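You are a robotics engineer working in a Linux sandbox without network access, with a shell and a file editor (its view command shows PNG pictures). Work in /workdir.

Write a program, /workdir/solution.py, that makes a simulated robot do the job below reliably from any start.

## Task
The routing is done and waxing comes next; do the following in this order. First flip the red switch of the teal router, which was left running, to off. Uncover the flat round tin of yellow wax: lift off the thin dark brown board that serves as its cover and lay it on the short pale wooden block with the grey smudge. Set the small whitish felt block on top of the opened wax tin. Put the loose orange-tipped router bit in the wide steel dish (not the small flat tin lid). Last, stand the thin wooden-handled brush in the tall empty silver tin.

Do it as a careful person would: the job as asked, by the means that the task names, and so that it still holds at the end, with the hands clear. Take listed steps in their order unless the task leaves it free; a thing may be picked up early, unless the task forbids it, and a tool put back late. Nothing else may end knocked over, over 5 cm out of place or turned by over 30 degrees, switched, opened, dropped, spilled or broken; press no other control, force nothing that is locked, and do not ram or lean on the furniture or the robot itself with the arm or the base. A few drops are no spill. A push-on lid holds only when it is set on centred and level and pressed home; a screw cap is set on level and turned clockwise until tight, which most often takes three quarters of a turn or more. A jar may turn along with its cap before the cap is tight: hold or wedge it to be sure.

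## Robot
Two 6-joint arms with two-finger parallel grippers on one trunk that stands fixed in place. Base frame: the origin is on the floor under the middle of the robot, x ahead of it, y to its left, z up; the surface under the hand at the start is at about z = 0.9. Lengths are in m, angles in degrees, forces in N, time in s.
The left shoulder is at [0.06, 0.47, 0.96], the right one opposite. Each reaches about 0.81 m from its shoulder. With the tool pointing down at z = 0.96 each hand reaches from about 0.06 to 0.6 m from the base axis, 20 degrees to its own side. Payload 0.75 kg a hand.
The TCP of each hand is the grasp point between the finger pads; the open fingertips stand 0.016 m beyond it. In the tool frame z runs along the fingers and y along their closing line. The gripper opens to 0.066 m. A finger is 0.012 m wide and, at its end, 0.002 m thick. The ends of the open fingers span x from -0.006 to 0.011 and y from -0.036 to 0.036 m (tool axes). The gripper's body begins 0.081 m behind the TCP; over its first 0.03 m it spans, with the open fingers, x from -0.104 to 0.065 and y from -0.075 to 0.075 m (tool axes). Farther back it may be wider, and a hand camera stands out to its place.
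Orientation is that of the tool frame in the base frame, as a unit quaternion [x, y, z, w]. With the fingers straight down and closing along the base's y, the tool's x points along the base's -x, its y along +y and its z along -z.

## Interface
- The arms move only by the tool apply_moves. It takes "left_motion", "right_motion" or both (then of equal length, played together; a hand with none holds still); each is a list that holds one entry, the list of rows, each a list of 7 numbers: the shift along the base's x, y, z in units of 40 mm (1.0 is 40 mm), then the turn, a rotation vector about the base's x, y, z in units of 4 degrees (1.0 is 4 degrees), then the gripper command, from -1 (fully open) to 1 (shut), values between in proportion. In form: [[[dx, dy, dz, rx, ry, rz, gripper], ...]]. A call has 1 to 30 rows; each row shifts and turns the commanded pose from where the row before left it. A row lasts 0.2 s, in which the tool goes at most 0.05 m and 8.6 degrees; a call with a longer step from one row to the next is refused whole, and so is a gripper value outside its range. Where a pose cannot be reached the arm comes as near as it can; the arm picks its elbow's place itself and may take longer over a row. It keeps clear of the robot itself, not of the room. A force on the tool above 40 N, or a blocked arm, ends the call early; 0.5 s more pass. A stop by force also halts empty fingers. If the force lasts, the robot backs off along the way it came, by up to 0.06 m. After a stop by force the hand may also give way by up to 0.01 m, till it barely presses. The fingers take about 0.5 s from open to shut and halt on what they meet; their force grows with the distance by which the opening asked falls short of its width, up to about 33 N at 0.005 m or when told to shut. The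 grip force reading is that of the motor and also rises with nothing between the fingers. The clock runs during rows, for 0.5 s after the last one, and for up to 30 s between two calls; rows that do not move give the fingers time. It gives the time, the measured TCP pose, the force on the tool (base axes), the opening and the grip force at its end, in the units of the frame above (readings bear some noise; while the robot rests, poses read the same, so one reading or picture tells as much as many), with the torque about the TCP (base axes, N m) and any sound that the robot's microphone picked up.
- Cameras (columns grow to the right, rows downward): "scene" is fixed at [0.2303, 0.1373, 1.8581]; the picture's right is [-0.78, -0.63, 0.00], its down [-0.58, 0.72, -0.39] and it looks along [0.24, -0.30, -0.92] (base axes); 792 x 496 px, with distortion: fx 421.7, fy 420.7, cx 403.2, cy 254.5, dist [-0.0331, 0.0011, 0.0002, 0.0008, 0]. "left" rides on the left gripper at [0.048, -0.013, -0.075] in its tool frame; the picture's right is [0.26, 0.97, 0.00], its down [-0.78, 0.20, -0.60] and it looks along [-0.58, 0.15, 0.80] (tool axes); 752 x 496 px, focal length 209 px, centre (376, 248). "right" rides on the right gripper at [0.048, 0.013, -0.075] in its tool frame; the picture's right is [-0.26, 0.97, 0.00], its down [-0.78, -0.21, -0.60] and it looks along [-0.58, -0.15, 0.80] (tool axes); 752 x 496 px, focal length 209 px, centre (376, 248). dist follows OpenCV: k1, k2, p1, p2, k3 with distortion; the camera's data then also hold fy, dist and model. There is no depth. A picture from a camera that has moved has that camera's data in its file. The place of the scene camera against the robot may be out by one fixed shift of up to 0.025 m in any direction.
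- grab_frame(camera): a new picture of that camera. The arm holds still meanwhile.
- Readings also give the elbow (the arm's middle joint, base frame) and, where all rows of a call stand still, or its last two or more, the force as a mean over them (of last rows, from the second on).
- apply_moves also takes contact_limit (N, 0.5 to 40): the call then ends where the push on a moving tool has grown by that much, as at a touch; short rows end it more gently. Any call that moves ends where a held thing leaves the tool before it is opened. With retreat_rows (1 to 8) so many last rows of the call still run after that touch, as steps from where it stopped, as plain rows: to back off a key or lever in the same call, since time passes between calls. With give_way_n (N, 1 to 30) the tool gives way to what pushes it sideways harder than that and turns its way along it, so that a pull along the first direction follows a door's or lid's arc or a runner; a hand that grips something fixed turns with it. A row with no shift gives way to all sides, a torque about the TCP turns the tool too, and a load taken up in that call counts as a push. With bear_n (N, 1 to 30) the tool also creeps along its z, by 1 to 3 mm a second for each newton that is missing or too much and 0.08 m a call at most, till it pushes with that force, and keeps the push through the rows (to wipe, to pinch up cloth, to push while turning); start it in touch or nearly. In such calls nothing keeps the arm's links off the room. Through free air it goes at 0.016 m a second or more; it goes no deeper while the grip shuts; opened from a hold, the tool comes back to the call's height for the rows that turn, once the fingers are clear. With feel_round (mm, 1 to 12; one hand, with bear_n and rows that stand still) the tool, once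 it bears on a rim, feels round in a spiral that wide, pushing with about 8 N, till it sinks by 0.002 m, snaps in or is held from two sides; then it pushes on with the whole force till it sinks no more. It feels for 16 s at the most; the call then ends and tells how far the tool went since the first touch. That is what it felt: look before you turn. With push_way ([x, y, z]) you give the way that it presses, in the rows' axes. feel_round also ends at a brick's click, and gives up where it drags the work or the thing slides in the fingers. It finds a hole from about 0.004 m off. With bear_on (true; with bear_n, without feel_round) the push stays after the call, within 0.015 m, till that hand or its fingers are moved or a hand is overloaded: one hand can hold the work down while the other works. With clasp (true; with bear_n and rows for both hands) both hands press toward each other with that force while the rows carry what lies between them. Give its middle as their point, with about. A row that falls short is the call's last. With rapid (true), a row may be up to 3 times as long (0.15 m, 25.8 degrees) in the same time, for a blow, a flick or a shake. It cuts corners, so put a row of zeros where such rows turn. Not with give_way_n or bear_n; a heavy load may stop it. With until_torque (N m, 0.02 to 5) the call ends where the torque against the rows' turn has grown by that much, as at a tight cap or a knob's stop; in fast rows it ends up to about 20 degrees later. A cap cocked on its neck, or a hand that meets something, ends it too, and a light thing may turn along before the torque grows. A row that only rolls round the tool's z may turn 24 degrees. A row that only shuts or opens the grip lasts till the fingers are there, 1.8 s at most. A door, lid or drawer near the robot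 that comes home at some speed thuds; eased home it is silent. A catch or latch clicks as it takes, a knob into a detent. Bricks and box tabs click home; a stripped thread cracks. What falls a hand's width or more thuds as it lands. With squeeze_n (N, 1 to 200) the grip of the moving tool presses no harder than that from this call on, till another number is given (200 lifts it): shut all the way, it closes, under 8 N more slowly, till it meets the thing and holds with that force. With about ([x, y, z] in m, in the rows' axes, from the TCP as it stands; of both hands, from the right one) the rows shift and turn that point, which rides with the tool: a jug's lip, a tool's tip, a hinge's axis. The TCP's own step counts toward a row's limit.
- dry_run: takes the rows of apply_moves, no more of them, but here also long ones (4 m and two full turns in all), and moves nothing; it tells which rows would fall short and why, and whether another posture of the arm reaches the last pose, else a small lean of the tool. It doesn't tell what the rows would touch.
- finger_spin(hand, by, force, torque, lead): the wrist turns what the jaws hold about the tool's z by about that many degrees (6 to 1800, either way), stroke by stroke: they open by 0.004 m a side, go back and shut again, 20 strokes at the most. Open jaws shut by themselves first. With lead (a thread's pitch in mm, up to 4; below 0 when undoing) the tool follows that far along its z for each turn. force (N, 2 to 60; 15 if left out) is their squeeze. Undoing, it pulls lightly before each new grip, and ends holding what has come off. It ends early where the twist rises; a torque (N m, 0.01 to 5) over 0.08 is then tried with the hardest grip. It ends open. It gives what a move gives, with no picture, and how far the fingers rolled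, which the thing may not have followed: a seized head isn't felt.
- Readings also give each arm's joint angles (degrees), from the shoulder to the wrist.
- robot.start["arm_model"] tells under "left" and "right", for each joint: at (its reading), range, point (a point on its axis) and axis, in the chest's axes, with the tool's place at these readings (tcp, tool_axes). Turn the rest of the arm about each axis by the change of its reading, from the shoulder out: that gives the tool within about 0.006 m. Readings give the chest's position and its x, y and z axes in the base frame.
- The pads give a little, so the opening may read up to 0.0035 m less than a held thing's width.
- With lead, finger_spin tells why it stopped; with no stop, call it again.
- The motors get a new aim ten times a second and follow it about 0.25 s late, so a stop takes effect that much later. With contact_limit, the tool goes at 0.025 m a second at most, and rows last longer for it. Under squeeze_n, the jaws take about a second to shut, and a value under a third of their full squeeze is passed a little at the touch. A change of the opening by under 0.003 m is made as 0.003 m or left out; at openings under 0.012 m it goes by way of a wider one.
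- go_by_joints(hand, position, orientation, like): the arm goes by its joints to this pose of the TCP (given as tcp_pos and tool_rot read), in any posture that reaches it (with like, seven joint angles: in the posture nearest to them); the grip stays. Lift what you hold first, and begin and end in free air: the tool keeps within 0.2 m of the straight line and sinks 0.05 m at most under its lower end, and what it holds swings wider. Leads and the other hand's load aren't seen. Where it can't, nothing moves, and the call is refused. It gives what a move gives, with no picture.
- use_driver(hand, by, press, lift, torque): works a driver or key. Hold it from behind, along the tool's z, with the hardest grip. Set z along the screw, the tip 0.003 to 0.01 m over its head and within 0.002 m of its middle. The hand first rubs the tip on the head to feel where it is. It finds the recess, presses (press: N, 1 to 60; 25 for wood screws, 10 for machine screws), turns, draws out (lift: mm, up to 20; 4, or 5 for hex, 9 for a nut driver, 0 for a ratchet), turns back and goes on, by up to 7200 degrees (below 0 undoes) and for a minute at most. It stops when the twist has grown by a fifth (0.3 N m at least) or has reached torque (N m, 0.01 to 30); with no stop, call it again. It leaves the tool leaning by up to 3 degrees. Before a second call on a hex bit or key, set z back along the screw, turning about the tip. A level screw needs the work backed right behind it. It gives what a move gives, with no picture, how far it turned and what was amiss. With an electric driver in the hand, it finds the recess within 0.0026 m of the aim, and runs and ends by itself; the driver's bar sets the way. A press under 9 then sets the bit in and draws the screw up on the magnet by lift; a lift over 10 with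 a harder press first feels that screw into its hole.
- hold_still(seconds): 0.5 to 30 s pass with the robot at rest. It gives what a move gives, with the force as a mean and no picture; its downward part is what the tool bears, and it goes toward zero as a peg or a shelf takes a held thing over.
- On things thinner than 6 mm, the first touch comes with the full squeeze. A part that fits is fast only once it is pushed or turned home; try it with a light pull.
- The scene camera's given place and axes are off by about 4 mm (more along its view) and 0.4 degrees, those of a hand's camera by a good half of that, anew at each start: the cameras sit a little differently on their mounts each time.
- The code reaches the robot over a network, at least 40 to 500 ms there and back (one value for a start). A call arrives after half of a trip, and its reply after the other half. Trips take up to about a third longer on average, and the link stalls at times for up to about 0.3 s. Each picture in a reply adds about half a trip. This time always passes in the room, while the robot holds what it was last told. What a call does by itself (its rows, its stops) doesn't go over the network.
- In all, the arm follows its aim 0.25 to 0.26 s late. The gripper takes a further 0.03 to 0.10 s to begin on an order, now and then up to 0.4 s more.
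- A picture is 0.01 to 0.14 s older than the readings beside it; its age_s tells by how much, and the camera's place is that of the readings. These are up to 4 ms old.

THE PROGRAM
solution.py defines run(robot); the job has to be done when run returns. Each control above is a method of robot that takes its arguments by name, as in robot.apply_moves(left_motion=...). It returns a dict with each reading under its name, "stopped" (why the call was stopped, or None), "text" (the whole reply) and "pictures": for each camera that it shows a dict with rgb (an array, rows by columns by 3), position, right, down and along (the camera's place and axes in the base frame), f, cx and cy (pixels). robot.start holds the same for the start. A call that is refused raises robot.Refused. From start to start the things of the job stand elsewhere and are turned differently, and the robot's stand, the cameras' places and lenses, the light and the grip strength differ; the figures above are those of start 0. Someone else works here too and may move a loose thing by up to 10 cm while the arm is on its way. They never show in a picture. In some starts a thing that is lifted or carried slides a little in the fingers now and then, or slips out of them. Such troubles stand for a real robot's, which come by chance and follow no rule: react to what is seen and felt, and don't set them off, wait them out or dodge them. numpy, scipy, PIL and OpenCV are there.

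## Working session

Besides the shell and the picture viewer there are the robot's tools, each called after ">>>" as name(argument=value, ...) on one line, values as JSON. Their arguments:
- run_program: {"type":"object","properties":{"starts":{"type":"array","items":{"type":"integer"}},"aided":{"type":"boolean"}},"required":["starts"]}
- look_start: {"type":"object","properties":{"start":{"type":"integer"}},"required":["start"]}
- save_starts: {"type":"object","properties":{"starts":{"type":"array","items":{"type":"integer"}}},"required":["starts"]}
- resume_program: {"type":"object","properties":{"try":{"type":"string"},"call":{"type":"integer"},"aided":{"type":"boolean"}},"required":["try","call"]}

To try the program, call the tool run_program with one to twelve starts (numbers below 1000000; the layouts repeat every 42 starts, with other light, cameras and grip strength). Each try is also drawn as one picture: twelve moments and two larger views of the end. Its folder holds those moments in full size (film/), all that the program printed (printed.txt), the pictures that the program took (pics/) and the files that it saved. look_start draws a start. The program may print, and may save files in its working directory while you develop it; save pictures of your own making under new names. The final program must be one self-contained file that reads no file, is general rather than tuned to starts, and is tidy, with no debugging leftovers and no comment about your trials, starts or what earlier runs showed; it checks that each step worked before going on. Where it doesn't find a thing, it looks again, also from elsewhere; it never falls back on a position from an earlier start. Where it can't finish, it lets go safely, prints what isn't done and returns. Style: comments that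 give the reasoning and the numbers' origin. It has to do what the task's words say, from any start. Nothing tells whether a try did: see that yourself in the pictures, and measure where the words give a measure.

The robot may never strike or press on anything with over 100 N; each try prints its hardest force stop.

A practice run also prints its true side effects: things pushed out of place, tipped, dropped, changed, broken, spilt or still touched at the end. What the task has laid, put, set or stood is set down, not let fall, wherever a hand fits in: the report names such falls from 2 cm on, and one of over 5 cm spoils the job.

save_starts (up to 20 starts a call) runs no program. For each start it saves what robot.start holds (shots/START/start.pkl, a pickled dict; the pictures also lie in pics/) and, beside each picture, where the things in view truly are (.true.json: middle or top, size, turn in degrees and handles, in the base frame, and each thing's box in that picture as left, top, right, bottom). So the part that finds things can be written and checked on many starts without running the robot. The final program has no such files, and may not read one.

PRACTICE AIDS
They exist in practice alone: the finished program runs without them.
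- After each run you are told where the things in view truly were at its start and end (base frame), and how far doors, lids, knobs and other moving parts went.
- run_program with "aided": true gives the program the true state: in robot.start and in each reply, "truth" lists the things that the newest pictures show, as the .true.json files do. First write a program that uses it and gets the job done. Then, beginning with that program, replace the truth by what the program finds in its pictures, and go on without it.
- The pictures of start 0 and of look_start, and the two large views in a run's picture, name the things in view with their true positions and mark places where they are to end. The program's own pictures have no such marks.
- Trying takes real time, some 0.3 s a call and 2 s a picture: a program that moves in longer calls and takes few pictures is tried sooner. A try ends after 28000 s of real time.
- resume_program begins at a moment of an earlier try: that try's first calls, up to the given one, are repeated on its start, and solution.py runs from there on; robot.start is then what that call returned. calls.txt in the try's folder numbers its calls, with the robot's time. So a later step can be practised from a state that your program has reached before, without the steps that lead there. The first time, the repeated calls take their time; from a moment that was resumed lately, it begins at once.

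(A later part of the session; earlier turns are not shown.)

```bash
cd /workdir; cat src/b_shapes.py
```

```text
# ---------------------------------------------------------------- shapes

class Solid:
    """A convex body, with sample points on its edges and faces.

    colour names its entry in COLOURS. outline tells which edges show in a picture: 'all', only the
    'silhouette' (dark or rounded bodies), the 'rims' of a cup's mouth and floor, or None (a rough stand-in that only takes up room).
    A hollow solid is a cup, open at its top.
    """

    def __init__(self, corners, colour=None, outline=None, hollow=False):
        self.corners = corners = np.array(corners, float)
        self.colour, self.outline, self.hollow = colour, outline, hollow
        hull = ConvexHull(corners)
        self.planes = np.unique(hull.equations.round(7), axis=0)
        self.centre = (corners.min(0) + corners.max(0)) / 2
        self.radius = length(corners - self.centre).max()
        edges, faces = [], []
        for i, triangle in enumerate(hull.simplices):
            normal = hull.equations[i, :3]
            for k, j in enumerate(hull.neighbors[i]):
                a, b = corners[np.delete(triangle, k)]
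                if j > i and normal @ hull.equations[j, :3] < 0.9999:
                    n = max(1, round(length(b - a) / 0.004))
                    edges += [[a + (b - a) * (t + 0.5) / n, unit(b - a), normal, hull.equations[j, :3]]
                              for t in range(n)]
            a, b, c = corners[triangle]
            n = int(max(length(b - a), length(c - a), length(c - b)) / 0.004) + 1
            u, v = combinations(np.arange(n + 1) / n, np.arange(n + 1) / n)
            points = (a + np.outer(u, b - a) + np.outer(v, c - a))[u + v < 1.0001]
            faces.append(np.c_[points, np.tile(normal, (len(points), 1))])
        self.edges = np.array(edges)            # point, tangent, and the two faces' normals
        self.faces = np.vstack(faces)           # point and normal
        # Spots for judging the colour keep away from the faces' rims, where pixels are mixed.
        points, normals = np.split(self.faces[::len(self.faces) // 400 + 1], 2, axis=1)
        outward = points - self.centre
        self.spots = points - 0.25 * (outward - normals * dot(outward, normals)[:, None]), normals

    def skin(self, spacing):
        """Points on the surface about this far apart, corners first."""
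        points = np.vstack([self.corners, self.edges[:, 0], self.faces[:, :3]])
        return points[np.unique(np.round(points / spacing), axis=0, return_index=True)[1]]

    def distance(self, points):
        """Distance to the surface, negative inside; near an edge it errs on the safe side."""
        beyond = points @ self.planes[:, :3].T + self.planes[:, 3]
        if not self.hollow:
            return beyond.max(-1)
        wall = beyond[..., np.abs(self.planes[:, 2]) < 0.9].max(-1)
        return np.hypot(wall, np.maximum(points[..., 2] - self.corners[:, 2].max(), 0)) - 0.002

    def hides(self, eye, points):
        """Which points have this body between them and the eye."""
        rays = points - eye
        to_centre = self.centre - eye
        along = np.clip(rays @ to_centre / length(rays) ** 2, 0, 1)
        near = length(rays * along[:, None] - to_centre) < self.radius
        slope = rays[near] @ self.planes[:, :3].T + 1e-12
        at = -(self.planes[:, :3] @ eye + self.planes[:, 3]) / slope
        entry, leave = np.where(slope < 0, at, -np.inf), np.where(slope > 0, at, np.inf).min(1)
        end = 1 - 0.002 / length(rays[near])    # a point does not hide behind its own surface
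        hidden = (entry.max(1) < np.minimum(leave, end)) & (leave > 0)
        if self.hollow:
            hidden &= (self.planes[entry.argmax(1), 2] < 0.9) | (leave < end)
        near[near] = hidden
        return near


def box(x, y, z, **kind):
    """A box from its spans; a single number is a span that far to both sides."""
    spans = [(-s, s) if np.isscalar(s) else s for s in (x, y, z)]
    return Solid(list(itertools.product(*spans)), **kind)


def lathe(profile, pose=np.eye(4), facets=24, **kind):
    """A body of revolution about z from its (radius, z) profile."""
    angles = np.arange(facets) * 2 * np.pi / facets
    rings = [np.c_[r * np.cos(angles), r * np.sin(angles), np.full(facets, z)] for r, z in profile]
    return Solid(place(pose, np.vstack(rings)), **kind)


def knob(y):
    return lathe([(0.011, -0.02), (0.0205, -0.008), (0.0205, 0.008), (0.011, 0.02)],
                 shift(0, y, 0.085) @ turn('x', 90 * DEG), 12, colour='black', outline='silhouette')


def paddle(angle):
    """The router's switch: it swings 24 degrees up (on) or down (off) about a pivot in the housing."""
    corners = box((-0.022, 0), 0.008, 0.003).corners
    return Solid(place(shift(-0.036, 0, 0.135) @ turn('y', angle), corners), 'red', 'silhouette')


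PADDLE_ON, PADDLE_OFF = paddle(24 * DEG), paddle(-24 * DEG)

# The things' sizes, measured in calibrated close-ups. The origin is in the middle of each thing;
# the router's is under its base, with x pointing away from the switch.
SHAPES = {
    'router': [box(0.05, 0.033, (0.176, 0.222), colour='black', outline='silhouette'),      # battery
               box(0.041, 0.041, (0, 0.008), outline='silhouette'),                         # base
               knob(0.08), knob(-0.08),
               box(0.008, 0.062, (0.077, 0.093)),                                           # knobs' stems
               box(0.034, 0.038, (0.008, 0.098)),                                           # posts, gearbox
               lathe([(0.036, 0.09), (0.036, 0.168)], facets=12),                           # motor
               box(0.047, 0.032, (0.168, 0.176)),                                           # collar
               PADDLE_ON],
    'board': [box(0.07, 0.025, 0.006, colour='walnut', outline='all')],
    'wax tin': [lathe([(0.042, -0.015), (0.042, 0.015)], facets=32, colour='wax', outline='all')],
    'block': [box(0.08, 0.029, 0.01, colour='maple', outline='all')],
    'dish': [lathe([(0.064, -0.01), (0.074, 0.021)], facets=48, colour='steel', outline='rims', hollow=True),
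             lathe([(0.064, -0.021), (0.064, -0.01)])],                                     # its thick floor
    'tall tin': [lathe([(0.034, -0.0425), (0.034, 0.0425)], facets=32, colour='tin', outline='all', hollow=True)],
    'bit': [lathe([(0.009, 0.005), (0.009, 0.03)], facets=16, colour='orange', outline='silhouette'),
            lathe([(0.0032, -0.03), (0.0032, 0.005)], facets=8, outline='silhouette')],
    'brush': [box((-0.086, 0.041), 0.0062, 0.0035, colour='beech', outline='silhouette'),
              box((0.041, 0.063), 0.0072, 0.004, colour='steel', outline='silhouette'),
              box((0.063, 0.086), 0.007, 0.0035, colour='bristle', outline='silhouette')],
    'felt': [box(0.0325, 0.0225, 0.01, colour='felt', outline='all')],
}
SKINS = {name: np.vstack([solid.skin(0.012) for solid in solids]) for name, solids in SHAPES.items()}

# The gripper in tool axes: the spans given in the robot's description, split up by what pictures show.
TIP, PAD_X, WIDEST = 0.016, 0.0025, 0.066       # fingertips' z, middle of the pads, full opening
PALM = [box(0.022, 0.075, (-0.1, -0.077)),                      # rail
        box((-0.062, 0.022), 0.024, (-0.135, -0.09)),           # motor
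        box((-0.105, -0.06), 0.023, (-0.132, -0.085)),          # housing opposite the camera
        box(0.03, 0.03, (-0.23, -0.135))]                       # wrist
CAMERA_BODY = box((0.022, 0.065), 0.026, (-0.1, -0.074))
FINGERS = {s: Solid([(x, s * y, z) for xs, thick, z in [((-0.004, 0.009), 0.002, TIP), ((-0.027, 0.029), 0.028, -0.05),
                                                       ((-0.022, 0.022), 0.03, -0.077)]
                     for x in xs for y in (0, thick)]) for s in (-1, 1)}
LINKS = [lathe([(0.045, 0), (0.045, UPPER_ARM)], facets=8), lathe([(0.04, -0.03), (0.035, FOREARM)], facets=8)]
PALM_SKIN = np.vstack([solid.skin(0.022) for solid in PALM + [CAMERA_BODY]])
FINGER_SKINS = {s: solid.skin(0.011) for s, solid in FINGERS.items()}
FOREARM_SKIN = LINKS[1].skin(0.04)
# A finger's outline as its own camera sees it (outer ridge, tip, inner edge), fitted to pictures.
FINGER_OUTLINE = np.array([[0.0178, 0.0237, -0.0334], [0.0075, 0.001, 0.0181],
                           [-0.0024, 0.0004, 0.0167], [-0.0254, 0.0066, -0.0495]])


def finger_edges(opening):
    """Points and tangents along both fingers' outlines."""
    lines = [(a + t * (b - a) + [0, opening / 2, 0], unit(b - a)) for a, b, count in
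             zip(FINGER_OUTLINE, FINGER_OUTLINE[1:], (14, 3, 14)) for t in (np.arange(count) + 0.7) / (count + 0.7)]
    return np.vstack([lines, np.multiply(lines, [1, -1, 1])]).transpose(1, 0, 2)


def gripper_skin(opening):
    return np.vstack([skin + [0, s * opening / 2, 0] for s, skin in FINGER_SKINS.items()] + [PALM_SKIN])
```

```bash
cd /workdir; cat src/c_seeing.py
```

```text
# ---------------------------------------------------------------- pictures

# Colours against the bench as (log brightness, log red/green, log green/blue), with their spreads:
# measured on the things under many lights. Dividing by the bench removes exposure and colour cast.
COLOURS = {
    'walnut': ((-0.6, 0.19, 0.12), (0.3, 0.07, 0.07)),
    'maple': ((0.0, 0.03, 0.04), (0.22, 0.04, 0.045)),
    'felt': ((-0.1, 0.0, 0.035), (0.28, 0.035, 0.045)),
    'beech': ((-0.18, 0.14, 0.27), (0.28, 0.06, 0.11)),
    'bristle': ((-0.5, 0.09, 0.21), (0.35, 0.07, 0.12)),
    'orange': ((-0.45, 0.33, 0.36), (0.45, 0.15, 0.19)),
    'wax': ((-0.35, 0.13, 0.38), (0.35, 0.07, 0.16)),
    'steel': ((0.0, -0.02, -0.01), (0.9, 0.045, 0.045)),
    'tin': ((-0.8, -0.03, -0.02), (0.55, 0.06, 0.06)),
    'black': ((-1.3, -0.04, -0.04), (0.5, 0.1, 0.1)),
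    'red': ((-0.9, 0.75, 0.1), (0.7, 0.3, 0.2)),
}
WORK_AREA = np.array([[0.2, -0.52], [0.84, 0.54]])      # x, y: the bench as far as a hand reaches


def sample(image, pixels):
    """The image at (column, row) places given as a 2-D array of them; pixel centres lie at halves."""
    return cv2.remap(image, (pixels - 0.5).astype(np.float32), None, cv2.INTER_LINEAR,
                     borderMode=cv2.BORDER_REPLICATE)


def edge_field(tones, blur, faint):
    """Edge strength (0 to 1, half at the slope 'faint') as a vector at twice the edge's angle.

    Doubling the angle makes light-to-dark and dark-to-light count alike, and lets an edge that runs
    across the expected one count against it.
    """
    smooth = cv2.GaussianBlur(tones, (0, 0), blur)
    dx, dy = (np.atleast_3d(cv2.Sobel(smooth, -1, *order, scale=1 / 8)) for order in ((1, 0), (0, 1)))
    xx, yy, xy = (dot(a, b) for a, b in ((dx, dx), (dy, dy), (dx, dy)))
    return np.dstack([xx - yy, 2 * xy]) / (xx + yy + np.float32(faint) ** 2)[..., None]


def doubled(normals):
    x, y = normals[..., 0], normals[..., 1]
    return np.stack([x * x - y * y, 2 * x * y], -1)


def likeness(colours, name):
    mean, spread = np.float32(COLOURS[name])
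    return np.exp(-0.5 * length((colours - mean) / spread) ** 2)


def in_work_area(points):
    return ((points[..., :2] > WORK_AREA[0]) & (points[..., :2] < WORK_AREA[1])).all(-1)


class View:
    """One picture. blockers, (owner, solid, pose) of all that may hide things, is set by the Belief."""

    def __init__(self, picture, pose, blockers):
        self.pose, self.blockers = pose, blockers
        self.focal = np.array([picture['f'], picture.get('fy', picture['f'])])
        self.centre = np.array([picture['cx'], picture['cy']])
        self.lens = picture.get('dist', [0.0] * 5)
        rgb = cv2.GaussianBlur(np.asarray(picture['rgb'], np.float32), (0, 0), 0.7)
        self.size = np.array(rgb.shape[1::-1])
        columns, rows = combinations(np.arange(4, self.size[0], 10), np.arange(4, self.size[1], 10))
        rays = rotate(pose, np.c_[(np.c_[columns, rows] - self.centre) / self.focal, np.ones(len(rows))])
        spots = pose[:3, 3] + rays * ((BENCH - pose[2, 3]) / np.minimum(rays[:, 2], -1e-6))[:, None]
        bare = in_work_area(spots) & self.shows(spots)
        bench = rgb[rows, columns][bare if bare.sum() > 30 else slice(None)]
        # The bench is the commonest light colour; the darker samples are floor, shadow and things.
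        bench = np.median(bench[bench.sum(1) >= 0.7 * np.percentile(bench.sum(1), 85)], 0)
        opponent = np.float32([[1 / 3, 1 / 3, 1 / 3], [1, -1, 0], [0, 1, -1]])
        self.colours = cv2.transform(np.log((rgb + 6) / (bench + 6)), opponent)
        # For edges the dark end is flattened, where there is only grain, and hue counts double.
        self.tones = cv2.transform(np.log(rgb / (bench + 1) + 0.3), opponent * np.float32([[1], [2], [2]]))
        self.edges = edge_field(self.tones, 0.6, 0.014)

    def pixels(self, points):
        seen = place(inv(self.pose), points)
        x, y = np.moveaxis(np.clip(seen[..., :2] / np.maximum(seen[..., 2:], 1e-3), -2.5, 2.5), -1, 0)
        k1, k2, p1, p2, k3 = self.lens
        r2 = x * x + y * y
        radial = 1 + r2 * (k1 + r2 * (k2 + r2 * k3))
        return np.stack([x * radial + 2 * p1 * x * y + p2 * (r2 + 2 * x * x),
                         y * radial + 2 * p2 * x * y + p1 * (r2 + 2 * y * y)], -1) * self.focal + self.centre

    def shows(self, points, without=None):
        """Which points are inside the picture and not hidden."""
        pixels, eye = self.pixels(points), self.pose[:3, 3]
        shown = ((pixels > 3) & (pixels < self.size - 3)).all(1) & ((points - eye) @ self.pose[:3, 2] > 0.02)
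        for owner, solid, pose in self.blockers:
            if owner != without and shown.any():
                back = inv(pose)
                shown[shown] = ~solid.hides(place(back, eye[None])[0], place(back, points[shown]))
        return shown

    def outline(self, name, solids, pose):
        """Points and tangents, in the thing's axes, of its edges that show here, and their share of all."""
        eye = place(inv(pose), self.pose[None, :3, 3])[0]
        found = []
        for solid in solids:
            faces_seen = (dot(eye - solid.edges[:, :1], solid.edges[:, 2:]) > 0).sum(1)
            sharp = dot(solid.edges[:, 2], solid.edges[:, 3]) < 0.7
            shows = {'silhouette': faces_seen == 1, 'all': (faces_seen == 1) | (faces_seen == 2) & sharp,
                     'rims': sharp, None: slice(0)}
            found.append(solid.edges[shows[solid.outline], :2])
        edges = np.vstack(found)
        for solid in solids:
            edges = edges[~solid.hides(eye, edges[:, 0])]
        shown = self.shows(place(pose, edges[:, 0]), without=name)
        return edges[shown, 0], edges[shown, 1], shown.sum() / max(1, len(shown))

    def trace(self, pose, points, tangents):
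        """Where edge points lie in the picture, and the unit normals of their edges there."""
        pixels = self.pixels(place(pose, points))
        along = unit(self.pixels(place(pose, points + 1e-4 * tangents)) - pixels)
        return pixels, np.c_[-along[:, 1], along[:, 0]]

    def nearest_edges(self, pixels, normals, reach):
        """How far along each normal the best edge within reach lies, and how distinct it is."""
        steps = np.arange(-reach - 1.5, reach + 1.6, 0.5)
        line = pixels[:, None] + normals[:, None] * steps[:, None]
        along = np.c_[normals[:, 1], -normals[:, 0]][:, None]
        profile = sum(sample(self.tones, line + k * along) for k in (-1.5, 0, 1.5)) / 3
        slope, steps = length(profile[:, 4:] - profile[:, :-4]) / 2, steps[2:-2]
        before, peak, after = slope[:, :-2], slope[:, 1:-1], slope[:, 2:]
        distinct = peak ** 2 / (peak ** 2 + 0.014 ** 2) * ((peak >= before) & (peak > after))
        best = np.argmax(distinct * peak ** 0.25 * np.exp(-0.5 * (steps[1:-1] / reach) ** 2), 1)
        before, peak, after, distinct = (a[np.arange(len(best)), best] for a in (before, peak, after, distinct))
        vertex = np.clip((before - after) / (before - 2 * peak + after - 1e-9), -1, 1) / 4
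        return steps[1:-1][best] + vertex, distinct

    def match(self, name, solids, pose):
        """How well a thing at this pose explains the picture (0 to 1), and what share of it shows."""
        points, tangents, share = self.outline(name, solids, pose)
        if len(points) < 8:
            return 0.0, 0.0
        pixels, normals = self.trace(pose, points, tangents)
        across = sample(self.edges, pixels[:, None] + normals[:, None] * np.array([[-0.6], [0], [0.6]]))
        edges = np.maximum(dot(across, doubled(normals)[:, None]).max(1), 0).mean()
        fits = []
        for solid in solids:
            if solid.colour:
                points, normals = place(pose, solid.spots[0]), rotate(pose, solid.spots[1])
                lit = dot(unit(self.pose[:3, 3] - points), normals) > 0.25
                lit &= (normals[:, 2] > 0.6) | (solid.outline != 'all')
                points = points[lit][self.shows(points[lit], without=name)]
                if len(points):
                    fits.append(likeness(sample(self.colours, self.pixels(points)[None])[0], solid.colour))
        colour = np.concatenate(fits).mean() if fits else 0.5
        self.detail = edges, colour
        return edges * np.sqrt(colour), share

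    def plan_view(self, height, corner, shape, cell, without):
        """The picture redrawn on a level grid: its points, where they are in the picture, and which show."""
        x, y = np.meshgrid(corner[0] + cell * np.arange(shape[0]), corner[1] + cell * np.arange(shape[1]))
        points = np.dstack([x, y, np.full_like(x, height)])
        coarse = points[::3, ::3]
        shown = self.shows(coarse.reshape(-1, 3), without).reshape(coarse.shape[:2])
        shown = cv2.erode(shown.astype(np.float32), np.ones((2, 2))).repeat(3, 0).repeat(3, 1)
        return points, self.pixels(points), shown[:x.shape[0], :x.shape[1]]

    def candidates(self, name, solids, rest, span, around, count=4):
        """The likeliest poses of a thing that lies as in rest, turned and shifted anywhere in an area.

        At the height of its top the picture, redrawn as a plan, shows that face undistorted, so its
        colour and rim can be found by correlation.
        """
        cell, halo = 0.002, 4
        solids = [solid for solid in solids if solid.colour][:1 if name == 'router' else None]
        corners = [place(rest, solid.corners) for solid in solids]
        levels = corners[0][:, 2]
        height = {'bit': levels.mean(), 'dish': levels.min()}.get(name, levels.max())
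        if self.pose[2, 3] < height + 0.03:
            return []
        if solids[0].hollow:
            corners = [corners[0][np.abs(levels - height) < 0.001]]
        half = int(max(length(c[:, :2]).max() for c in corners) / cell) + halo + 2
        low, high = around[0] - half * cell, around[1] + half * cell
        points, pixels, shown = self.plan_view(height, low, np.ceil((high - low) / cell).astype(int), cell, name)
        if shown.sum() < 20:
            return []
        field = edge_field(sample(self.tones, pixels), 0.9, 0.01) * shown[..., None]
        colours = sample(self.colours, pixels)
        # What is hidden counts as half a match, so that a thing that partly shows can still win.
        tints = [(likeness(colours, solid.colour) - 0.4) * shown for solid in solids]
        best, best_yaw = np.full(shown.shape, -9.0), np.zeros(shown.shape)
        for yaw in np.arange(-span, span + 1, 180 / max(12, half)) * DEG:
            masks = [np.zeros((2 * half + 1,) * 2, np.uint8) for _ in solids]
            for mask, c in zip(masks, corners):
                rim = cv2.convexHull(np.int32(np.round((place(turn('z', yaw), c)[:, :2] / cell + half) * 64)))
                cv2.fillConvexPoly(mask, rim, 255, cv2.LINE_AA, 6)
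            masks = [mask.astype(np.float32) / 255 for mask in masks]
            whole = np.minimum(sum(masks), 1)
            rim = edge_field(whole, 0.7, 0.15)
            rim /= length(rim).sum()
            ring = cv2.dilate(whole, np.ones((2 * halo + 1,) * 2)) - cv2.dilate(whole, np.ones((3, 3)))
            score = sum(cv2.filter2D(field[..., k], -1, rim[..., k]) for k in (0, 1))
            for solid, tint, mask in zip(solids, tints, masks):
                stands_out = likeness(np.zeros(3), solid.colour) < 0.05
                kernel = mask / whole.sum() - (0.5 * stands_out * mask.sum() / whole.sum()) * ring / ring.sum()
                score += cv2.filter2D(tint, -1, kernel) * (1.0 if stands_out else 0.5)
            best_yaw[score > best] = yaw
            best = np.maximum(best, score)
        best[((points[..., :2] < around[0]) | (points[..., :2] > around[1])).any(-1)] = -9
        peaks = np.argwhere((best == cv2.dilate(best, np.ones((11, 11)))) & (best > 0.15))
        peaks = sorted(map(tuple, peaks), key=lambda at: -best[at])[:count]
        return [shift(*points[at][:2]) @ turn('z', best_yaw[at]) @ rest for at in peaks]
```

```bash
cd /workdir; cat src/d_belief.py
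```

```text
# ---------------------------------------------------------------- what the robot believes

def resting(name, on=BENCH, lean=np.eye(4)):
    """The pose, over the origin, of a thing that rests in this attitude on a surface this high."""
    return shift(z=on - rotate(lean, SKINS[name])[:, 2].min()) @ lean


WAX_TOP, BLOCK_TOP = BENCH + 0.03, BENCH + 0.02
# How each thing may rest: (pose, how many degrees it may be turned either way, what it lies on).
# The router is only looked for with its switch towards the robot, where a hand can work it.
RESTS = {
    'router': [(resting('router'), 60, None)],
    'board': [(resting('board', WAX_TOP), 90, 'wax tin'), (resting('board', BLOCK_TOP), 90, 'block'),
              (resting('board'), 90, None)],
    'wax tin': [(resting('wax tin'), 0, None)],
    'block': [(resting('block'), 90, None)],
    'dish': [(resting('dish'), 0, None)],
    'tall tin': [(resting('tall tin'), 0, None)],
    'bit': [(resting('bit'), 0, None), (resting('bit', lean=turn('y', 90 * DEG)), 180, None)],
    'brush': [(resting('brush'), 180, None)],
    'felt': [(resting('felt'), 90, None), (resting('felt', WAX_TOP), 90, 'wax tin')],
}
FOUND, STILL_THERE = 0.42, 0.3      # least match (View.match) for a new find, and for a thing where expected

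# Spreads (x, y, z, then turns about them). The cameras' and joints' come from the robot's
# description and from fits of calibration pictures: the wrist's readings are the worst.
SCENE_SPREAD = [0.014] * 3 + [0.5 * DEG] * 3
MOUNT_SPREAD = [0.0015, 0.0015, 0.003] + [0.3 * DEG] * 3
ARM_SPREAD = [0.7 * DEG] * 3 + [2.5 * DEG] * 3 + [0.003] * 3        # six joints, then the whole arm's shift
ARM_DRIFT = [0.1 * DEG] * 3 + [0.35 * DEG] * 3 + [0.0007] * 3       # their change with a new posture
RESTING_SPREAD = [0.004, 0.004, 0.0004, 0.2 * DEG, 0.2 * DEG, 6 * DEG]
RESTING_DRIFT = [0.0004, 0.0004, 0, 0, 0, 0.2 * DEG]


def bend(pose, six):
    """The pose shifted and turned about its own origin; the inverse of step_between."""
    return shift(*(pose[:3, 3] + six[:3])) @ nudge(np.r_[0, 0, 0, six[3:]]) @ pose_of(np.zeros(3), pose[:3, :3])


def camera_pose(picture):
    axes = Rotation.from_matrix(np.array([picture['right'], picture['down'], picture['along']]).T)
    return pose_of(picture['position'], axes.as_matrix())


def read_tool(reply, side):
    return pose_of(reply[side + '_tcp_pos'], Rotation.from_quat(reply[side + '_tool_rot']).as_matrix())


class Belief:
    """Poses of cameras and things and the errors of the arms' readings, with their joint covariance."""

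    def __init__(self, start):
        self.random = np.random.default_rng(0)
        self.slots, size = {}, 0
        for item in ['scene', 'left camera', 'right camera', *SIDES, *SHAPES]:
            self.slots[item] = slice(size, size + (9 if item in SIDES else 6))
            size = self.slots[item].stop
        self.covariance, self.no_change = np.zeros((size, size)), np.zeros(size)
        self.poses = {'scene': camera_pose(start['pictures']['scene'])}     # in the holder's axes, if held
        self.holder = {}
        self.shapes = {name: list(solids) for name, solids in SHAPES.items()}
        self.missing = set()            # things that were not where they were last seen
        self.errors = {side: np.zeros(9) for side in SIDES}
        self.joints, self.opening = {}, {}
        self.read(start)
        self.last_look = dict(self.joints)
        self.forget('scene', SCENE_SPREAD)
        for side in SIDES:
            self.poses[side + ' camera'] = inv(read_tool(start, side)) @ camera_pose(start['pictures'][side])
            self.holder[side + ' camera'] = side
            self.forget(side + ' camera', MOUNT_SPREAD)
            self.forget(side, ARM_SPREAD)

    def read(self, reply):
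        """Take in the arms' readings; the tool's pose is given finer than the joints' angles."""
        for side in SIDES:
            self.joints[side] = joints_for(side, read_tool(reply, side))
            self.opening[side] = reply[side + '_opening']

    def true_joints(self, side):
        return self.joints[side] + self.errors[side][:6]

    def where(self, item, change=None):
        """The pose of a thing, a camera or (by its side) a tool in the base frame."""
        change = self.no_change if change is None else change
        own = change[self.slots[item]]
        if item in SIDES:
            return shift(*(self.errors[item] + own)[6:]) @ tool_at(item, self.true_joints(item) + own[:6])
        pose = bend(self.poses[item], own)
        return self.where(self.holder[item], change) @ pose if item in self.holder else pose

    def things(self):
        return [name for name in SHAPES if name in self.poses]

    def knows(self, name):
        return name in self.poses and name not in self.missing

    def doubt(self, item, spread):
        self.covariance[self.slots[item], self.slots[item]] += np.diag(np.square(spread))

    def forget(self, item, spread):
        self.covariance[self.slots[item]] = self.covariance[:, self.slots[item]] = 0
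        self.doubt(item, spread)

    def put(self, name, pose, spread, holder=None):
        """Start afresh with a thing at this pose, free or in a hand."""
        self.holder.pop(name, None)
        self.missing.discard(name)
        self.poses[name] = inv(self.where(holder)) @ pose if holder else pose
        if holder:
            self.holder[name] = holder
        self.forget(name, spread)

    def clutter_distance(self, points):
        return np.ones(points.shape[:-1])

    def blockers(self, change=None):
        bodies = [(name, solid, self.where(name, change)) for name in self.things() if name not in self.missing
                  for solid in self.shapes[name]]
        for side in SIDES:
            tool = self.where(side, change)
            bodies += [(side, FINGERS[s], tool @ shift(y=s * self.opening[side] / 2)) for s in FINGERS]
            bodies += [(side, solid, tool) for solid in PALM]
            bodies += [(side + ' camera', CAMERA_BODY, tool)]
            bodies += [(side, solid, pose) for solid, pose in zip(LINKS, links(side, self.true_joints(side)))]
        return bodies

    def aim(self, view, change):
        """Bring the view's camera pose and blockers in line with this change of the state."""
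        view.pose = self.where(view.camera, change)
        view.blockers = [body for body in self.blockers(change) if body[0] != view.camera]

    def slopes(self, item):
        """How the item's pose (six numbers) follows each number of the state."""
        slopes, pose = np.zeros((6, len(self.no_change))), self.where(item)
        for owner in filter(None, (item, self.holder.get(item))):
            for i in range(self.slots[owner].start, self.slots[owner].stop):
                slopes[:, i] = step_between(pose, self.where(item, np.eye(len(self.no_change))[i] * 1e-5)) / 1e-5
        return slopes

    def predict(self, view, outlines, slopes, change):
        """The outlines' pixels and normals, the pixels' slopes by the state, and each point's weight."""
        view.pose = self.where(view.camera, change)
        parts = []
        for item, (points, tangents) in outlines.items():
            pose = self.where(item, change)
            pixels, normals = view.trace(pose, points, tangents)
            points = place(pose, points)
            by_point = np.stack([view.pixels(points + step) - pixels for step in np.eye(3) * 1e-5], -1) / 1e-5
            by_item, by_camera = (np.concatenate([by_point, np.cross((points - origin[:3, 3])[:, None], by_point)], -1)
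                                  for origin in (pose, view.pose))
            # An edge is good to 0.4 px and its model to 0.4 mm. Points on one thing share such errors,
            # so they never count for more than 20 independent ones.
            error = np.hypot(0.4, 0.0004 * view.focal[0] / length(points - view.pose[:3, 3]))
            parts.append((pixels, normals, by_item @ slopes[item] - by_camera @ slopes[view.camera],
                          min(1, 20 / len(points)) / error ** 2))
        return [np.concatenate(part) for part in zip(*parts)]

    def roughly(self, view, outlines, slopes, covariance, change):
        """Where edges may lie many pixels off, draw states at random and home in on the best ones."""
        pixels, normals, by_state, weights = self.predict(view, outlines, slopes, change)
        some = slice(None, None, len(pixels) // 300 + 1)
        pixels, normals, by_state, weights = pixels[some], normals[some], by_state[some], weights[some]
        values, vectors = np.linalg.eigh(covariance)
        root = vectors * np.sqrt(np.maximum(values, 0))
        _, sizes, ways = np.linalg.svd(np.einsum('ij,ijk->ik', normals, by_state) @ root, full_matrices=False)
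        sizes = sizes / np.sqrt(len(pixels))
        if sizes[0] < 1:
            return change
        root = root @ ways[sizes > 0.5].T        # only the ways of erring that show as half a pixel or more
        moves = (by_state @ root).astype(np.float32)
        mean, spread = np.zeros(root.shape[1]), np.eye(root.shape[1]) * 1.3
        for blur in (2.5, 2.0, 1.5, 1.0):
            field = cv2.GaussianBlur(view.edges, (0, 0), blur)
            draws = mean + self.random.standard_normal((2500, len(mean))) @ spread
            found = sample(field, pixels + np.einsum('ijk,lk->lij', moves, draws.astype(np.float32), optimize=True))
            score = dot(found, doubled(normals)) @ weights / weights.sum() - 0.002 * dot(draws, draws)
            best = draws[np.argsort(-score)[:25]]
            mean = best[0]
            spread = np.linalg.cholesky((best - mean).T @ (best - mean) / 50 + 0.003 * np.eye(len(mean))).T
        return change + root @ mean

    def fit(self, view, outlines, covariance, change, search=True):
        """The change of the state that lays the outlines on the picture's edges, and the new covariance."""
        outlines = {item: outline for item, outline in outlines.items() if len(outline[0]) >= 8}
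        if not outlines:
            return change, covariance
        slopes = {item: self.slopes(item) for item in [view.camera, *outlines]}
        if search:
            change = self.roughly(view, outlines, slopes, covariance, change)
        for reach in (4, 3, 2, 2, 1.5):
            pixels, normals, by_state, weights = self.predict(view, outlines, slopes, change)
            off, distinct = view.nearest_edges(pixels, normals, reach)
            by_state = np.einsum('ij,ijk->ik', normals, by_state)
            wanted, left = off + by_state @ change, off * 0.5
            for _ in range(3):      # edges that the rest disagree with lose their say
                say = weights * distinct / (1 + (left / (0.4 * reach)) ** 2)
                after = np.linalg.solve(np.eye(len(change)) + covariance @ (by_state.T * say) @ by_state, covariance)
                change = after @ (by_state.T @ (say * wanted))
                left = wanted - by_state @ change
        return change, (after + after.T) / 2

    def commit(self, view, change, covariance):
        self.covariance = covariance
        for side in SIDES:
            self.errors[side] = self.errors[side] + change[self.slots[side]]
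        self.poses = {item: bend(pose, change[self.slots[item]]) for item, pose in self.poses.items()}
        self.aim(view, None)

    def outlines(self, view, names, change):
        self.aim(view, change)
        return {name: view.outline(name, self.shapes[name], self.where(name, change))[:2] for name in names}

    def plausible(self, name, pose, support):
        """A thing lies on its support, and not inside another thing."""
        if support and self.knows(support) and length((self.where(support) - pose)[:2, 3]) > 0.075:
            return False
        others = [other for other in self.things() if other != name and self.knows(other) and other not in self.holder]
        return all(solid.distance(place(inv(self.where(other)) @ pose, SKINS[name])).min() > -0.007
                   for other in others for solid in self.shapes[other])

    def search(self, view, name, around, change):
        """The best match of a thing anywhere in an area (lowest and highest x, y), and its pose."""
        best, before = (0.0, None), self.poses.get(name)
        alone = np.zeros_like(self.covariance)
        alone[self.slots[name], self.slots[name]] = np.diag(np.square(RESTING_SPREAD))
        view.pose, camera = self.where(view.camera, change), view.camera
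        self.poses['fixed'], self.slots['fixed'], view.camera = view.pose, self.slots['scene'], 'fixed'
        for rest, span, support in RESTS[name][:None if before is not None else 1]:
            for pose in view.candidates(name, self.shapes[name], rest, span, around):
                if self.plausible(name, pose, support):
                    self.poses[name] = pose
                    outline = view.outline(name, self.shapes[name], pose)[:2]
                    pose = self.where(name, self.fit(view, {name: outline}, alone, self.no_change, False)[0])
                    match, share = view.match(name, self.shapes[name], pose)
                    self.log.append((name, pose, match, share, getattr(view, 'detail', None)))
                    # A glimpse proves less than a full view: a few edges match anywhere by chance.
                    best = max(best, (match * min(1, 0.4 + share) * (share > 0.25), pose), key=lambda pair: pair[0])
        view.camera = camera
        del self.poses['fixed'], self.slots['fixed']
        self.poses.pop(name, None)
        if before is not None:
            self.poses[name] = before
        return best

    def observe(self, camera, picture):
        """Learn from a picture. Returns the view and the things that it shows where they now are."""
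        self.log = []
        if camera in SIDES:
            self.doubt(camera, np.multiply(ARM_DRIFT, min(1, 0.2 + length(self.joints[camera] - self.last_look[camera]))))
            self.last_look[camera] = self.joints[camera]
        item = camera + ' camera' if camera in SIDES else camera
        view = View(picture, self.where(item), [body for body in self.blockers() if body[0] != item])
        view.camera = item
        if camera in SIDES and self.opening[camera] > 0.06:
            self.commit(view, *self.fit(view, {camera: finger_edges(self.opening[camera])}, self.covariance, self.no_change))
        known = [name for name in self.things() if name not in self.missing]
        for name in known:
            self.doubt(name, RESTING_DRIFT)
        change, _ = self.fit(view, self.outlines(view, known, None), self.covariance, self.no_change)
        self.aim(view, change)
        seen = []
        for name in SHAPES:
            match, share = view.match(name, self.shapes[name], self.where(name, change)) if name in known else (0, 1)
            self.log.append((name, None, match, share, getattr(view, 'detail', None)))
            if match >= STILL_THERE and share > 0.15:
                seen.append(name)
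            elif share > 0.3 and name not in self.holder:
                # The wax tin is told from the dish of yellow glue by lying under the board at first.
                near = name if name in known or name == 'wax tin' and name in self.poses else 'board' if name == 'wax tin' else None
                if near and near not in self.poses:
                    continue
                reach = 0.14 if near == name else 0.04
                around = self.where(near)[:2, 3] + [[-reach], [reach]] if near else WORK_AREA
                match, pose = self.search(view, name, around, change)
                if match >= FOUND:
                    self.put(name, pose, np.multiply(RESTING_SPREAD, [10, 10, 1, 1, 1, 1]))
                    change[self.slots[name]] = 0
                    seen.append(name)
                elif name in known:
                    self.missing.add(name)
                self.aim(view, change)
        self.commit(view, *self.fit(view, self.outlines(view, seen, change), self.covariance, change, False))
        return view, seen
```

```bash
cd /workdir; cat src/e_planner.py
```

```text
# ---------------------------------------------------------------- planning

DESTINATION = {'board': 'block', 'felt': 'wax tin', 'bit': 'dish', 'brush': 'tall tin'}
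WIDTH = {'board': 0.05, 'felt': 0.045, 'bit': 0.018, 'brush': 0.013}        # where it is gripped
GAPE = {'board': WIDEST, 'felt': WIDEST, 'bit': 0.046, 'brush': 0.042}      # jaws on the way in and out
DISH_FLOOR, TIN_FLOOR = BENCH + 0.011, BENCH + 0.003
STAND_OFF = 0.07        # back along the fingers: from there the hand's camera sees the thing between them
ROOM = 0.02             # a gap that is safe with all errors of sight and motion together
UP = np.array([0.0, 0.0, 1.0])


def grasps(name, pose):
    """Ways to take a thing: the tool's poses, the thing's poses in the tool, and their drawbacks.

    The jaws close across the thing's narrow side (y) and may lean about that line. A skew of the
    jaws is a last resort for a thing in a corner.
    """
    standing = name == 'bit' and pose[2, 2] > 0.7
    # The board and felt are best held in the middle. The brush is held where 0.1 m of its handle
    # stays free to go into the tin. The bit is held by its head; standing, from any side.
    places = {'board': [0, -0.02, 0.02, -0.04, 0.04], 'felt': [0, -0.012, 0.012, -0.024, 0.024],
              'brush': [0.03, 0.052, 0, -0.04, -0.07], 'bit': [0]}[name]
    skews = np.arange(0, 180, 15) if standing else [0, -12, 12, -24, 24] if name == 'felt' else [0, -10, 10]
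    along, skew, tilt, flip = combinations(places, np.array(skews) * DEG, np.arange(-72, 73, 8) * DEG, [0, np.pi])
    drawback = 0.5 * ((along - places[0]) / 0.04) ** 2 + 0.5 * tilt ** 2
    if standing:
        pose = pose @ turn('z', skew)
        seat = pose @ shift(z=0.0175)
    else:
        drawback += (skew / (10 * DEG)) ** 2
        if name == 'bit':       # lying, it is spun about its axis so that x points down
            pose = pose @ turn('z', np.arctan2(-pose[2, 1], -pose[2, 0]))
        seat = (pose @ shift(z=0.0175) @ turn('y', -90 * DEG) if name == 'bit' else pose @ shift(along)) @ turn('z', skew)
    # The lower corner of the 12 mm wide fingertips goes to 1 mm over the board's underside (the tin
    # is below), 5 mm over the felt's, and right down to the bench for the brush, which is 8 mm thin.
    # The bit's head lies 7 mm inside the tips.
    lowest = {'board': -0.005, 'felt': -0.005, 'brush': -0.004, 'bit': -0.008}[name]
    inside = 0.007 if name == 'bit' else 0.0
    height = lowest + 0.005 * np.abs(np.sin(tilt)) + inside * np.cos(tilt)
    tools = (seat @ shift(z=np.maximum(height, 0) if name == 'bit' else height) @ pointing(0.0, tilt, flip)
             @ shift(-PAD_X, 0, inside - TIP))
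    return tools, inv(tools) @ pose, drawback


def settled(name, poses, level):
    """The poses moved up or down till the thing just touches a surface at this level."""
    return shift(z=level - place(poses, SKINS[name])[..., 2].min(-1)) @ poses


def goals(name, destination):
    """Poses in which a thing may be let go at its destination, and their drawbacks."""
    over = shift(*destination[:3, 3]) @ turn('z', np.arctan2(destination[1, 0], destination[0, 0]))
    yaws = np.arange(0, 360, 15) * DEG
    if name == 'board':         # best along the block and in its middle
        yaw, slide, lean = combinations(yaws, [0, -0.025, 0.025], np.array([0, -6, 6]) * DEG)
        poses = settled(name, over @ shift(slide) @ turn('z', yaw) @ turn('y', lean), BLOCK_TOP)
        return poses, 1.2 * np.abs(np.sin(yaw)) + 30 * np.abs(slide) + 15 * np.abs(lean)
    if name == 'felt':
        yaw, lean = combinations(yaws, np.array([0, -8, 8, -16, 16]) * DEG)
        return settled(name, over @ turn('z', yaw) @ turn('y', lean), WAX_TOP), 8 * np.abs(lean)
    if name == 'bit':           # laid down: on its 6 mm shank it would topple as the jaws open
        yaw, lean = combinations(yaws, np.array([-90, -80, -70, -60, 60, 70, 80, 90]) * DEG)
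        poses = settled(name, over @ turn('z', yaw) @ turn('y', lean) @ shift(z=-0.01), DISH_FLOOR)
        return poses, 5 * np.cos(lean) ** 2
    # Bristles up. Crossing the tin's axis at half its depth, the handle keeps off both rim and wall.
    yaw, lean = combinations(yaws, np.array([0, -9, 9, -18, 18]) * DEG)
    poses = settled(name, over @ turn('z', yaw) @ turn('y', lean - 90 * DEG) @ shift(0.086 - 0.042), TIN_FLOOR)
    return poses, 6 * lean ** 2


def strain(joints):
    """How awkward postures are: near the joints' ends or with the forearm rolled over; inf if impossible."""
    margin = np.minimum(joints - LOWEST, HIGHEST - joints)
    cost = (np.clip(1 - margin / (15 * DEG), 0, 1) ** 2).sum(-1) + 0.15 * joints[..., 3] ** 2
    return np.where(margin.min(-1) < 0, np.inf, cost)


def smooth(joints):
    """Whether no joint leaps along a way (the last axis but one), as it would round its range's end."""
    return np.abs(np.diff(joints, axis=-2)).max((-1, -2)) < 50 * DEG


def cheapest(bounds, full_cost, batch=60):
    """The index with the least full cost, and that cost, given lower bounds; None if all are inf."""
    order = np.argsort(bounds)[:np.isfinite(bounds).sum()]
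    best, least = None, np.inf
    for first in range(0, min(len(order), 3000), batch):
        some = order[first:first + batch]
        if bounds[some[0]] >= least - 0.3 - first / 500:     # the longer the search, the less is left to gain
            break
        costs = full_cost(some)
        if costs.min() < least:
            best, least = some[costs.argmin()], costs.min()
    return best, least


class Planner:
    """Chooses grasps, set-downs, viewpoints and ways, all in true joints and poses."""

    def __init__(self, belief):
        self.belief = belief

    def joints(self, side, tools):
        return joints_for(side, shift(*-self.belief.errors[side][6:]) @ tools)

    def tools(self, side, joints):
        return shift(*self.belief.errors[side][6:]) @ tool_at(side, joints)

    def gaps(self, side, joints, opening, load=None, grips=None, touch=()):
        """The gap (up to twice ROOM) to the bench, the clutter and each thing, for each set of joints.

        What is listed in touch may be met by the fingertips and the load, but not by the rest.
        """
        belief = self.belief
        _, fore, tool = links(side, joints.reshape(-1, 6))
        hand = gripper_skin(opening)
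        hand = hand[np.argsort(hand[:, 2])]
        firm = len(FOREARM_SKIN) + (hand[:, 2] < -0.012).sum()
        parts = [place(fore, FOREARM_SKIN), place(tool, hand)]
        if load:
            parts.append(place(tool @ np.broadcast_to(grips, joints.shape[:-1] + (4, 4)).reshape(-1, 4, 4), SKINS[load]))
        cloud = np.concatenate(parts, 1) + belief.errors[side][6:]
        # The load may start out touching its neighbours, so it is granted the error of sight.
        slack = np.where(np.arange(cloud.shape[1]) < len(FOREARM_SKIN) + len(hand), 0, 0.005)
        gaps = [(cloud[..., 2] - BENCH + slack)[:, :firm if 'bench' in touch else None].min(1),
                np.maximum(belief.clutter_distance(cloud).min(1), 0.003)]       # known only roughly: never a bar
        for name in belief.things():
            if name != load and name not in belief.holder:
                points, pose = cloud[:, :firm if name in touch else None], belief.where(name)
                extent = place(pose, SKINS[name])
                near = ((points > extent.min(0) - 2 * ROOM) & (points < extent.max(0) + 2 * ROOM)).all(-1)
                distance, local = np.full(near.shape, 2 * ROOM), place(inv(pose), points[near])
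                distance[near] = np.min([solid.distance(local) for solid in belief.shapes[name]], 0)
                gaps.append((distance + slack[:near.shape[1]]).min(1))
        return np.minimum(gaps, 2 * ROOM).T.reshape(joints.shape[:-1] + (-1,))

    def leg_cost(self, side, tools, offsets, *hand):
        """The cost of straight legs from tool poses through these offsets (pose, step, xyz)."""
        joints = self.joints(side, shift(*np.moveaxis(offsets, -1, 0)) @ tools[:, None])
        gaps = self.gaps(side, joints, *hand).min(1)
        cost = strain(joints).max(1) / 2 + 6 * (np.clip(1 - gaps / ROOM, 0, 1) ** 2).sum(1)
        return np.where((gaps.min(1) > 0.002) & smooth(joints), cost, np.inf)

    def station_cost(self, side, name, tools, grips, into=None):
        """The cost of taking or leaving a thing at tool poses, and the loaded leg's best corners for each.

        The empty hand comes or goes along its fingers; the load goes up, and back if something is overhead.
        """
        back = -tools[:, None, :3, 2]
        touch = ('bench', name, into or ('wax tin' if name == 'board' else None))
        empty = self.leg_cost(side, tools, back * np.array([[0], [0.015], [0.04], [STAND_OFF]]), GAPE[name], None, None, touch)
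        steps = np.array([[0], [0.3], [0.6], [1]])
        if into == 'tall tin':      # along the brush, till its end is 25 mm over the rim
            ways = [(tools @ grips)[:, None, :3, 0] * (0.012 + 0.098 * steps)]
        else:
            ways = [0.012 * UP + 0.05 * steps * unit(way) for way in (UP + 0 * back, back, back * [1, 1, 0] + 0.1 * UP)]
        costs = np.array([self.leg_cost(side, tools, way, WIDTH[name], name, grips[:, None], touch) + 0.2 * i
                          for i, way in enumerate(ways[:1 if into == 'dish' else None])])
        return empty + costs.min(0), np.array(ways)[costs.argmin(0), np.arange(len(tools))][:, [0, -1]]

    def bound(self, side, tools):
        """A quick lower bound of station_cost."""
        return (strain(self.joints(side, tools @ shift(z=-STAND_OFF))) + strain(self.joints(side, tools))) / 2

    def pick(self, name, targets, into, sides=SIDES, like=None):
        """The best (side, tool pose, loaded leg) to take a thing so that it can be left at one of the targets."""
        poses, flaws = targets
        best, least = None, np.inf
        for side in sides:
            tools, grips, costs = grasps(name, self.belief.where(name))
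            if like is not None:    # the hand is already there, and each new grasp needs a new look
                costs = costs + 3 * length((tools - like)[:, :3, :3].reshape(-1, 9)) + 50 * length((tools - like)[:, :3, 3])
            usable = np.isfinite(self.bound(side, tools))
            tools, grips, costs = tools[usable], grips[usable], costs[usable]
            ends = poses @ inv(grips)[:, None]
            onward = self.bound(side, ends) + flaws
            legs = np.zeros((len(tools), 2, 3))

            def full_cost(some):
                cost, legs[some] = self.station_cost(side, name, tools[some], grips[some])
                cost += costs[some]
                for k, i in enumerate(some):
                    if cost[k] + onward[i].min() >= min(least, cost[:k].min(initial=np.inf)):
                        cost[k] = np.inf
                    else:
                        cost[k] += self.leave(side, name, grips[i], targets, into)[2]
                return cost

            i, cost = cheapest(costs + self.bound(side, tools) + onward.min(1), full_cost)
            if cost < least:
                best, least = (side, tools[i], legs[i]), cost
        self.cost = least
        return best

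    def leave(self, side, name, grip, targets, into, like=None):
        """The best tool pose to let go of a thing held like this, its loaded leg and its cost."""
        tools, flaws = targets[0] @ inv(grip), targets[1]
        if like is not None:
            flaws = flaws + 3 * length((tools - like)[:, :3, :3].reshape(-1, 9)) + 50 * length((tools - like)[:, :3, 3])
        legs = np.zeros((len(tools), 2, 3))

        def full_cost(some):
            cost, legs[some] = self.station_cost(side, name, tools[some], np.tile(grip, (len(some), 1, 1)), into or 'bench')
            return cost + flaws[some]

        i, cost = cheapest(self.bound(side, tools) + flaws, full_cost, 8)
        return (None, None, cost) if i is None else (tools[i], legs[i], cost)
```

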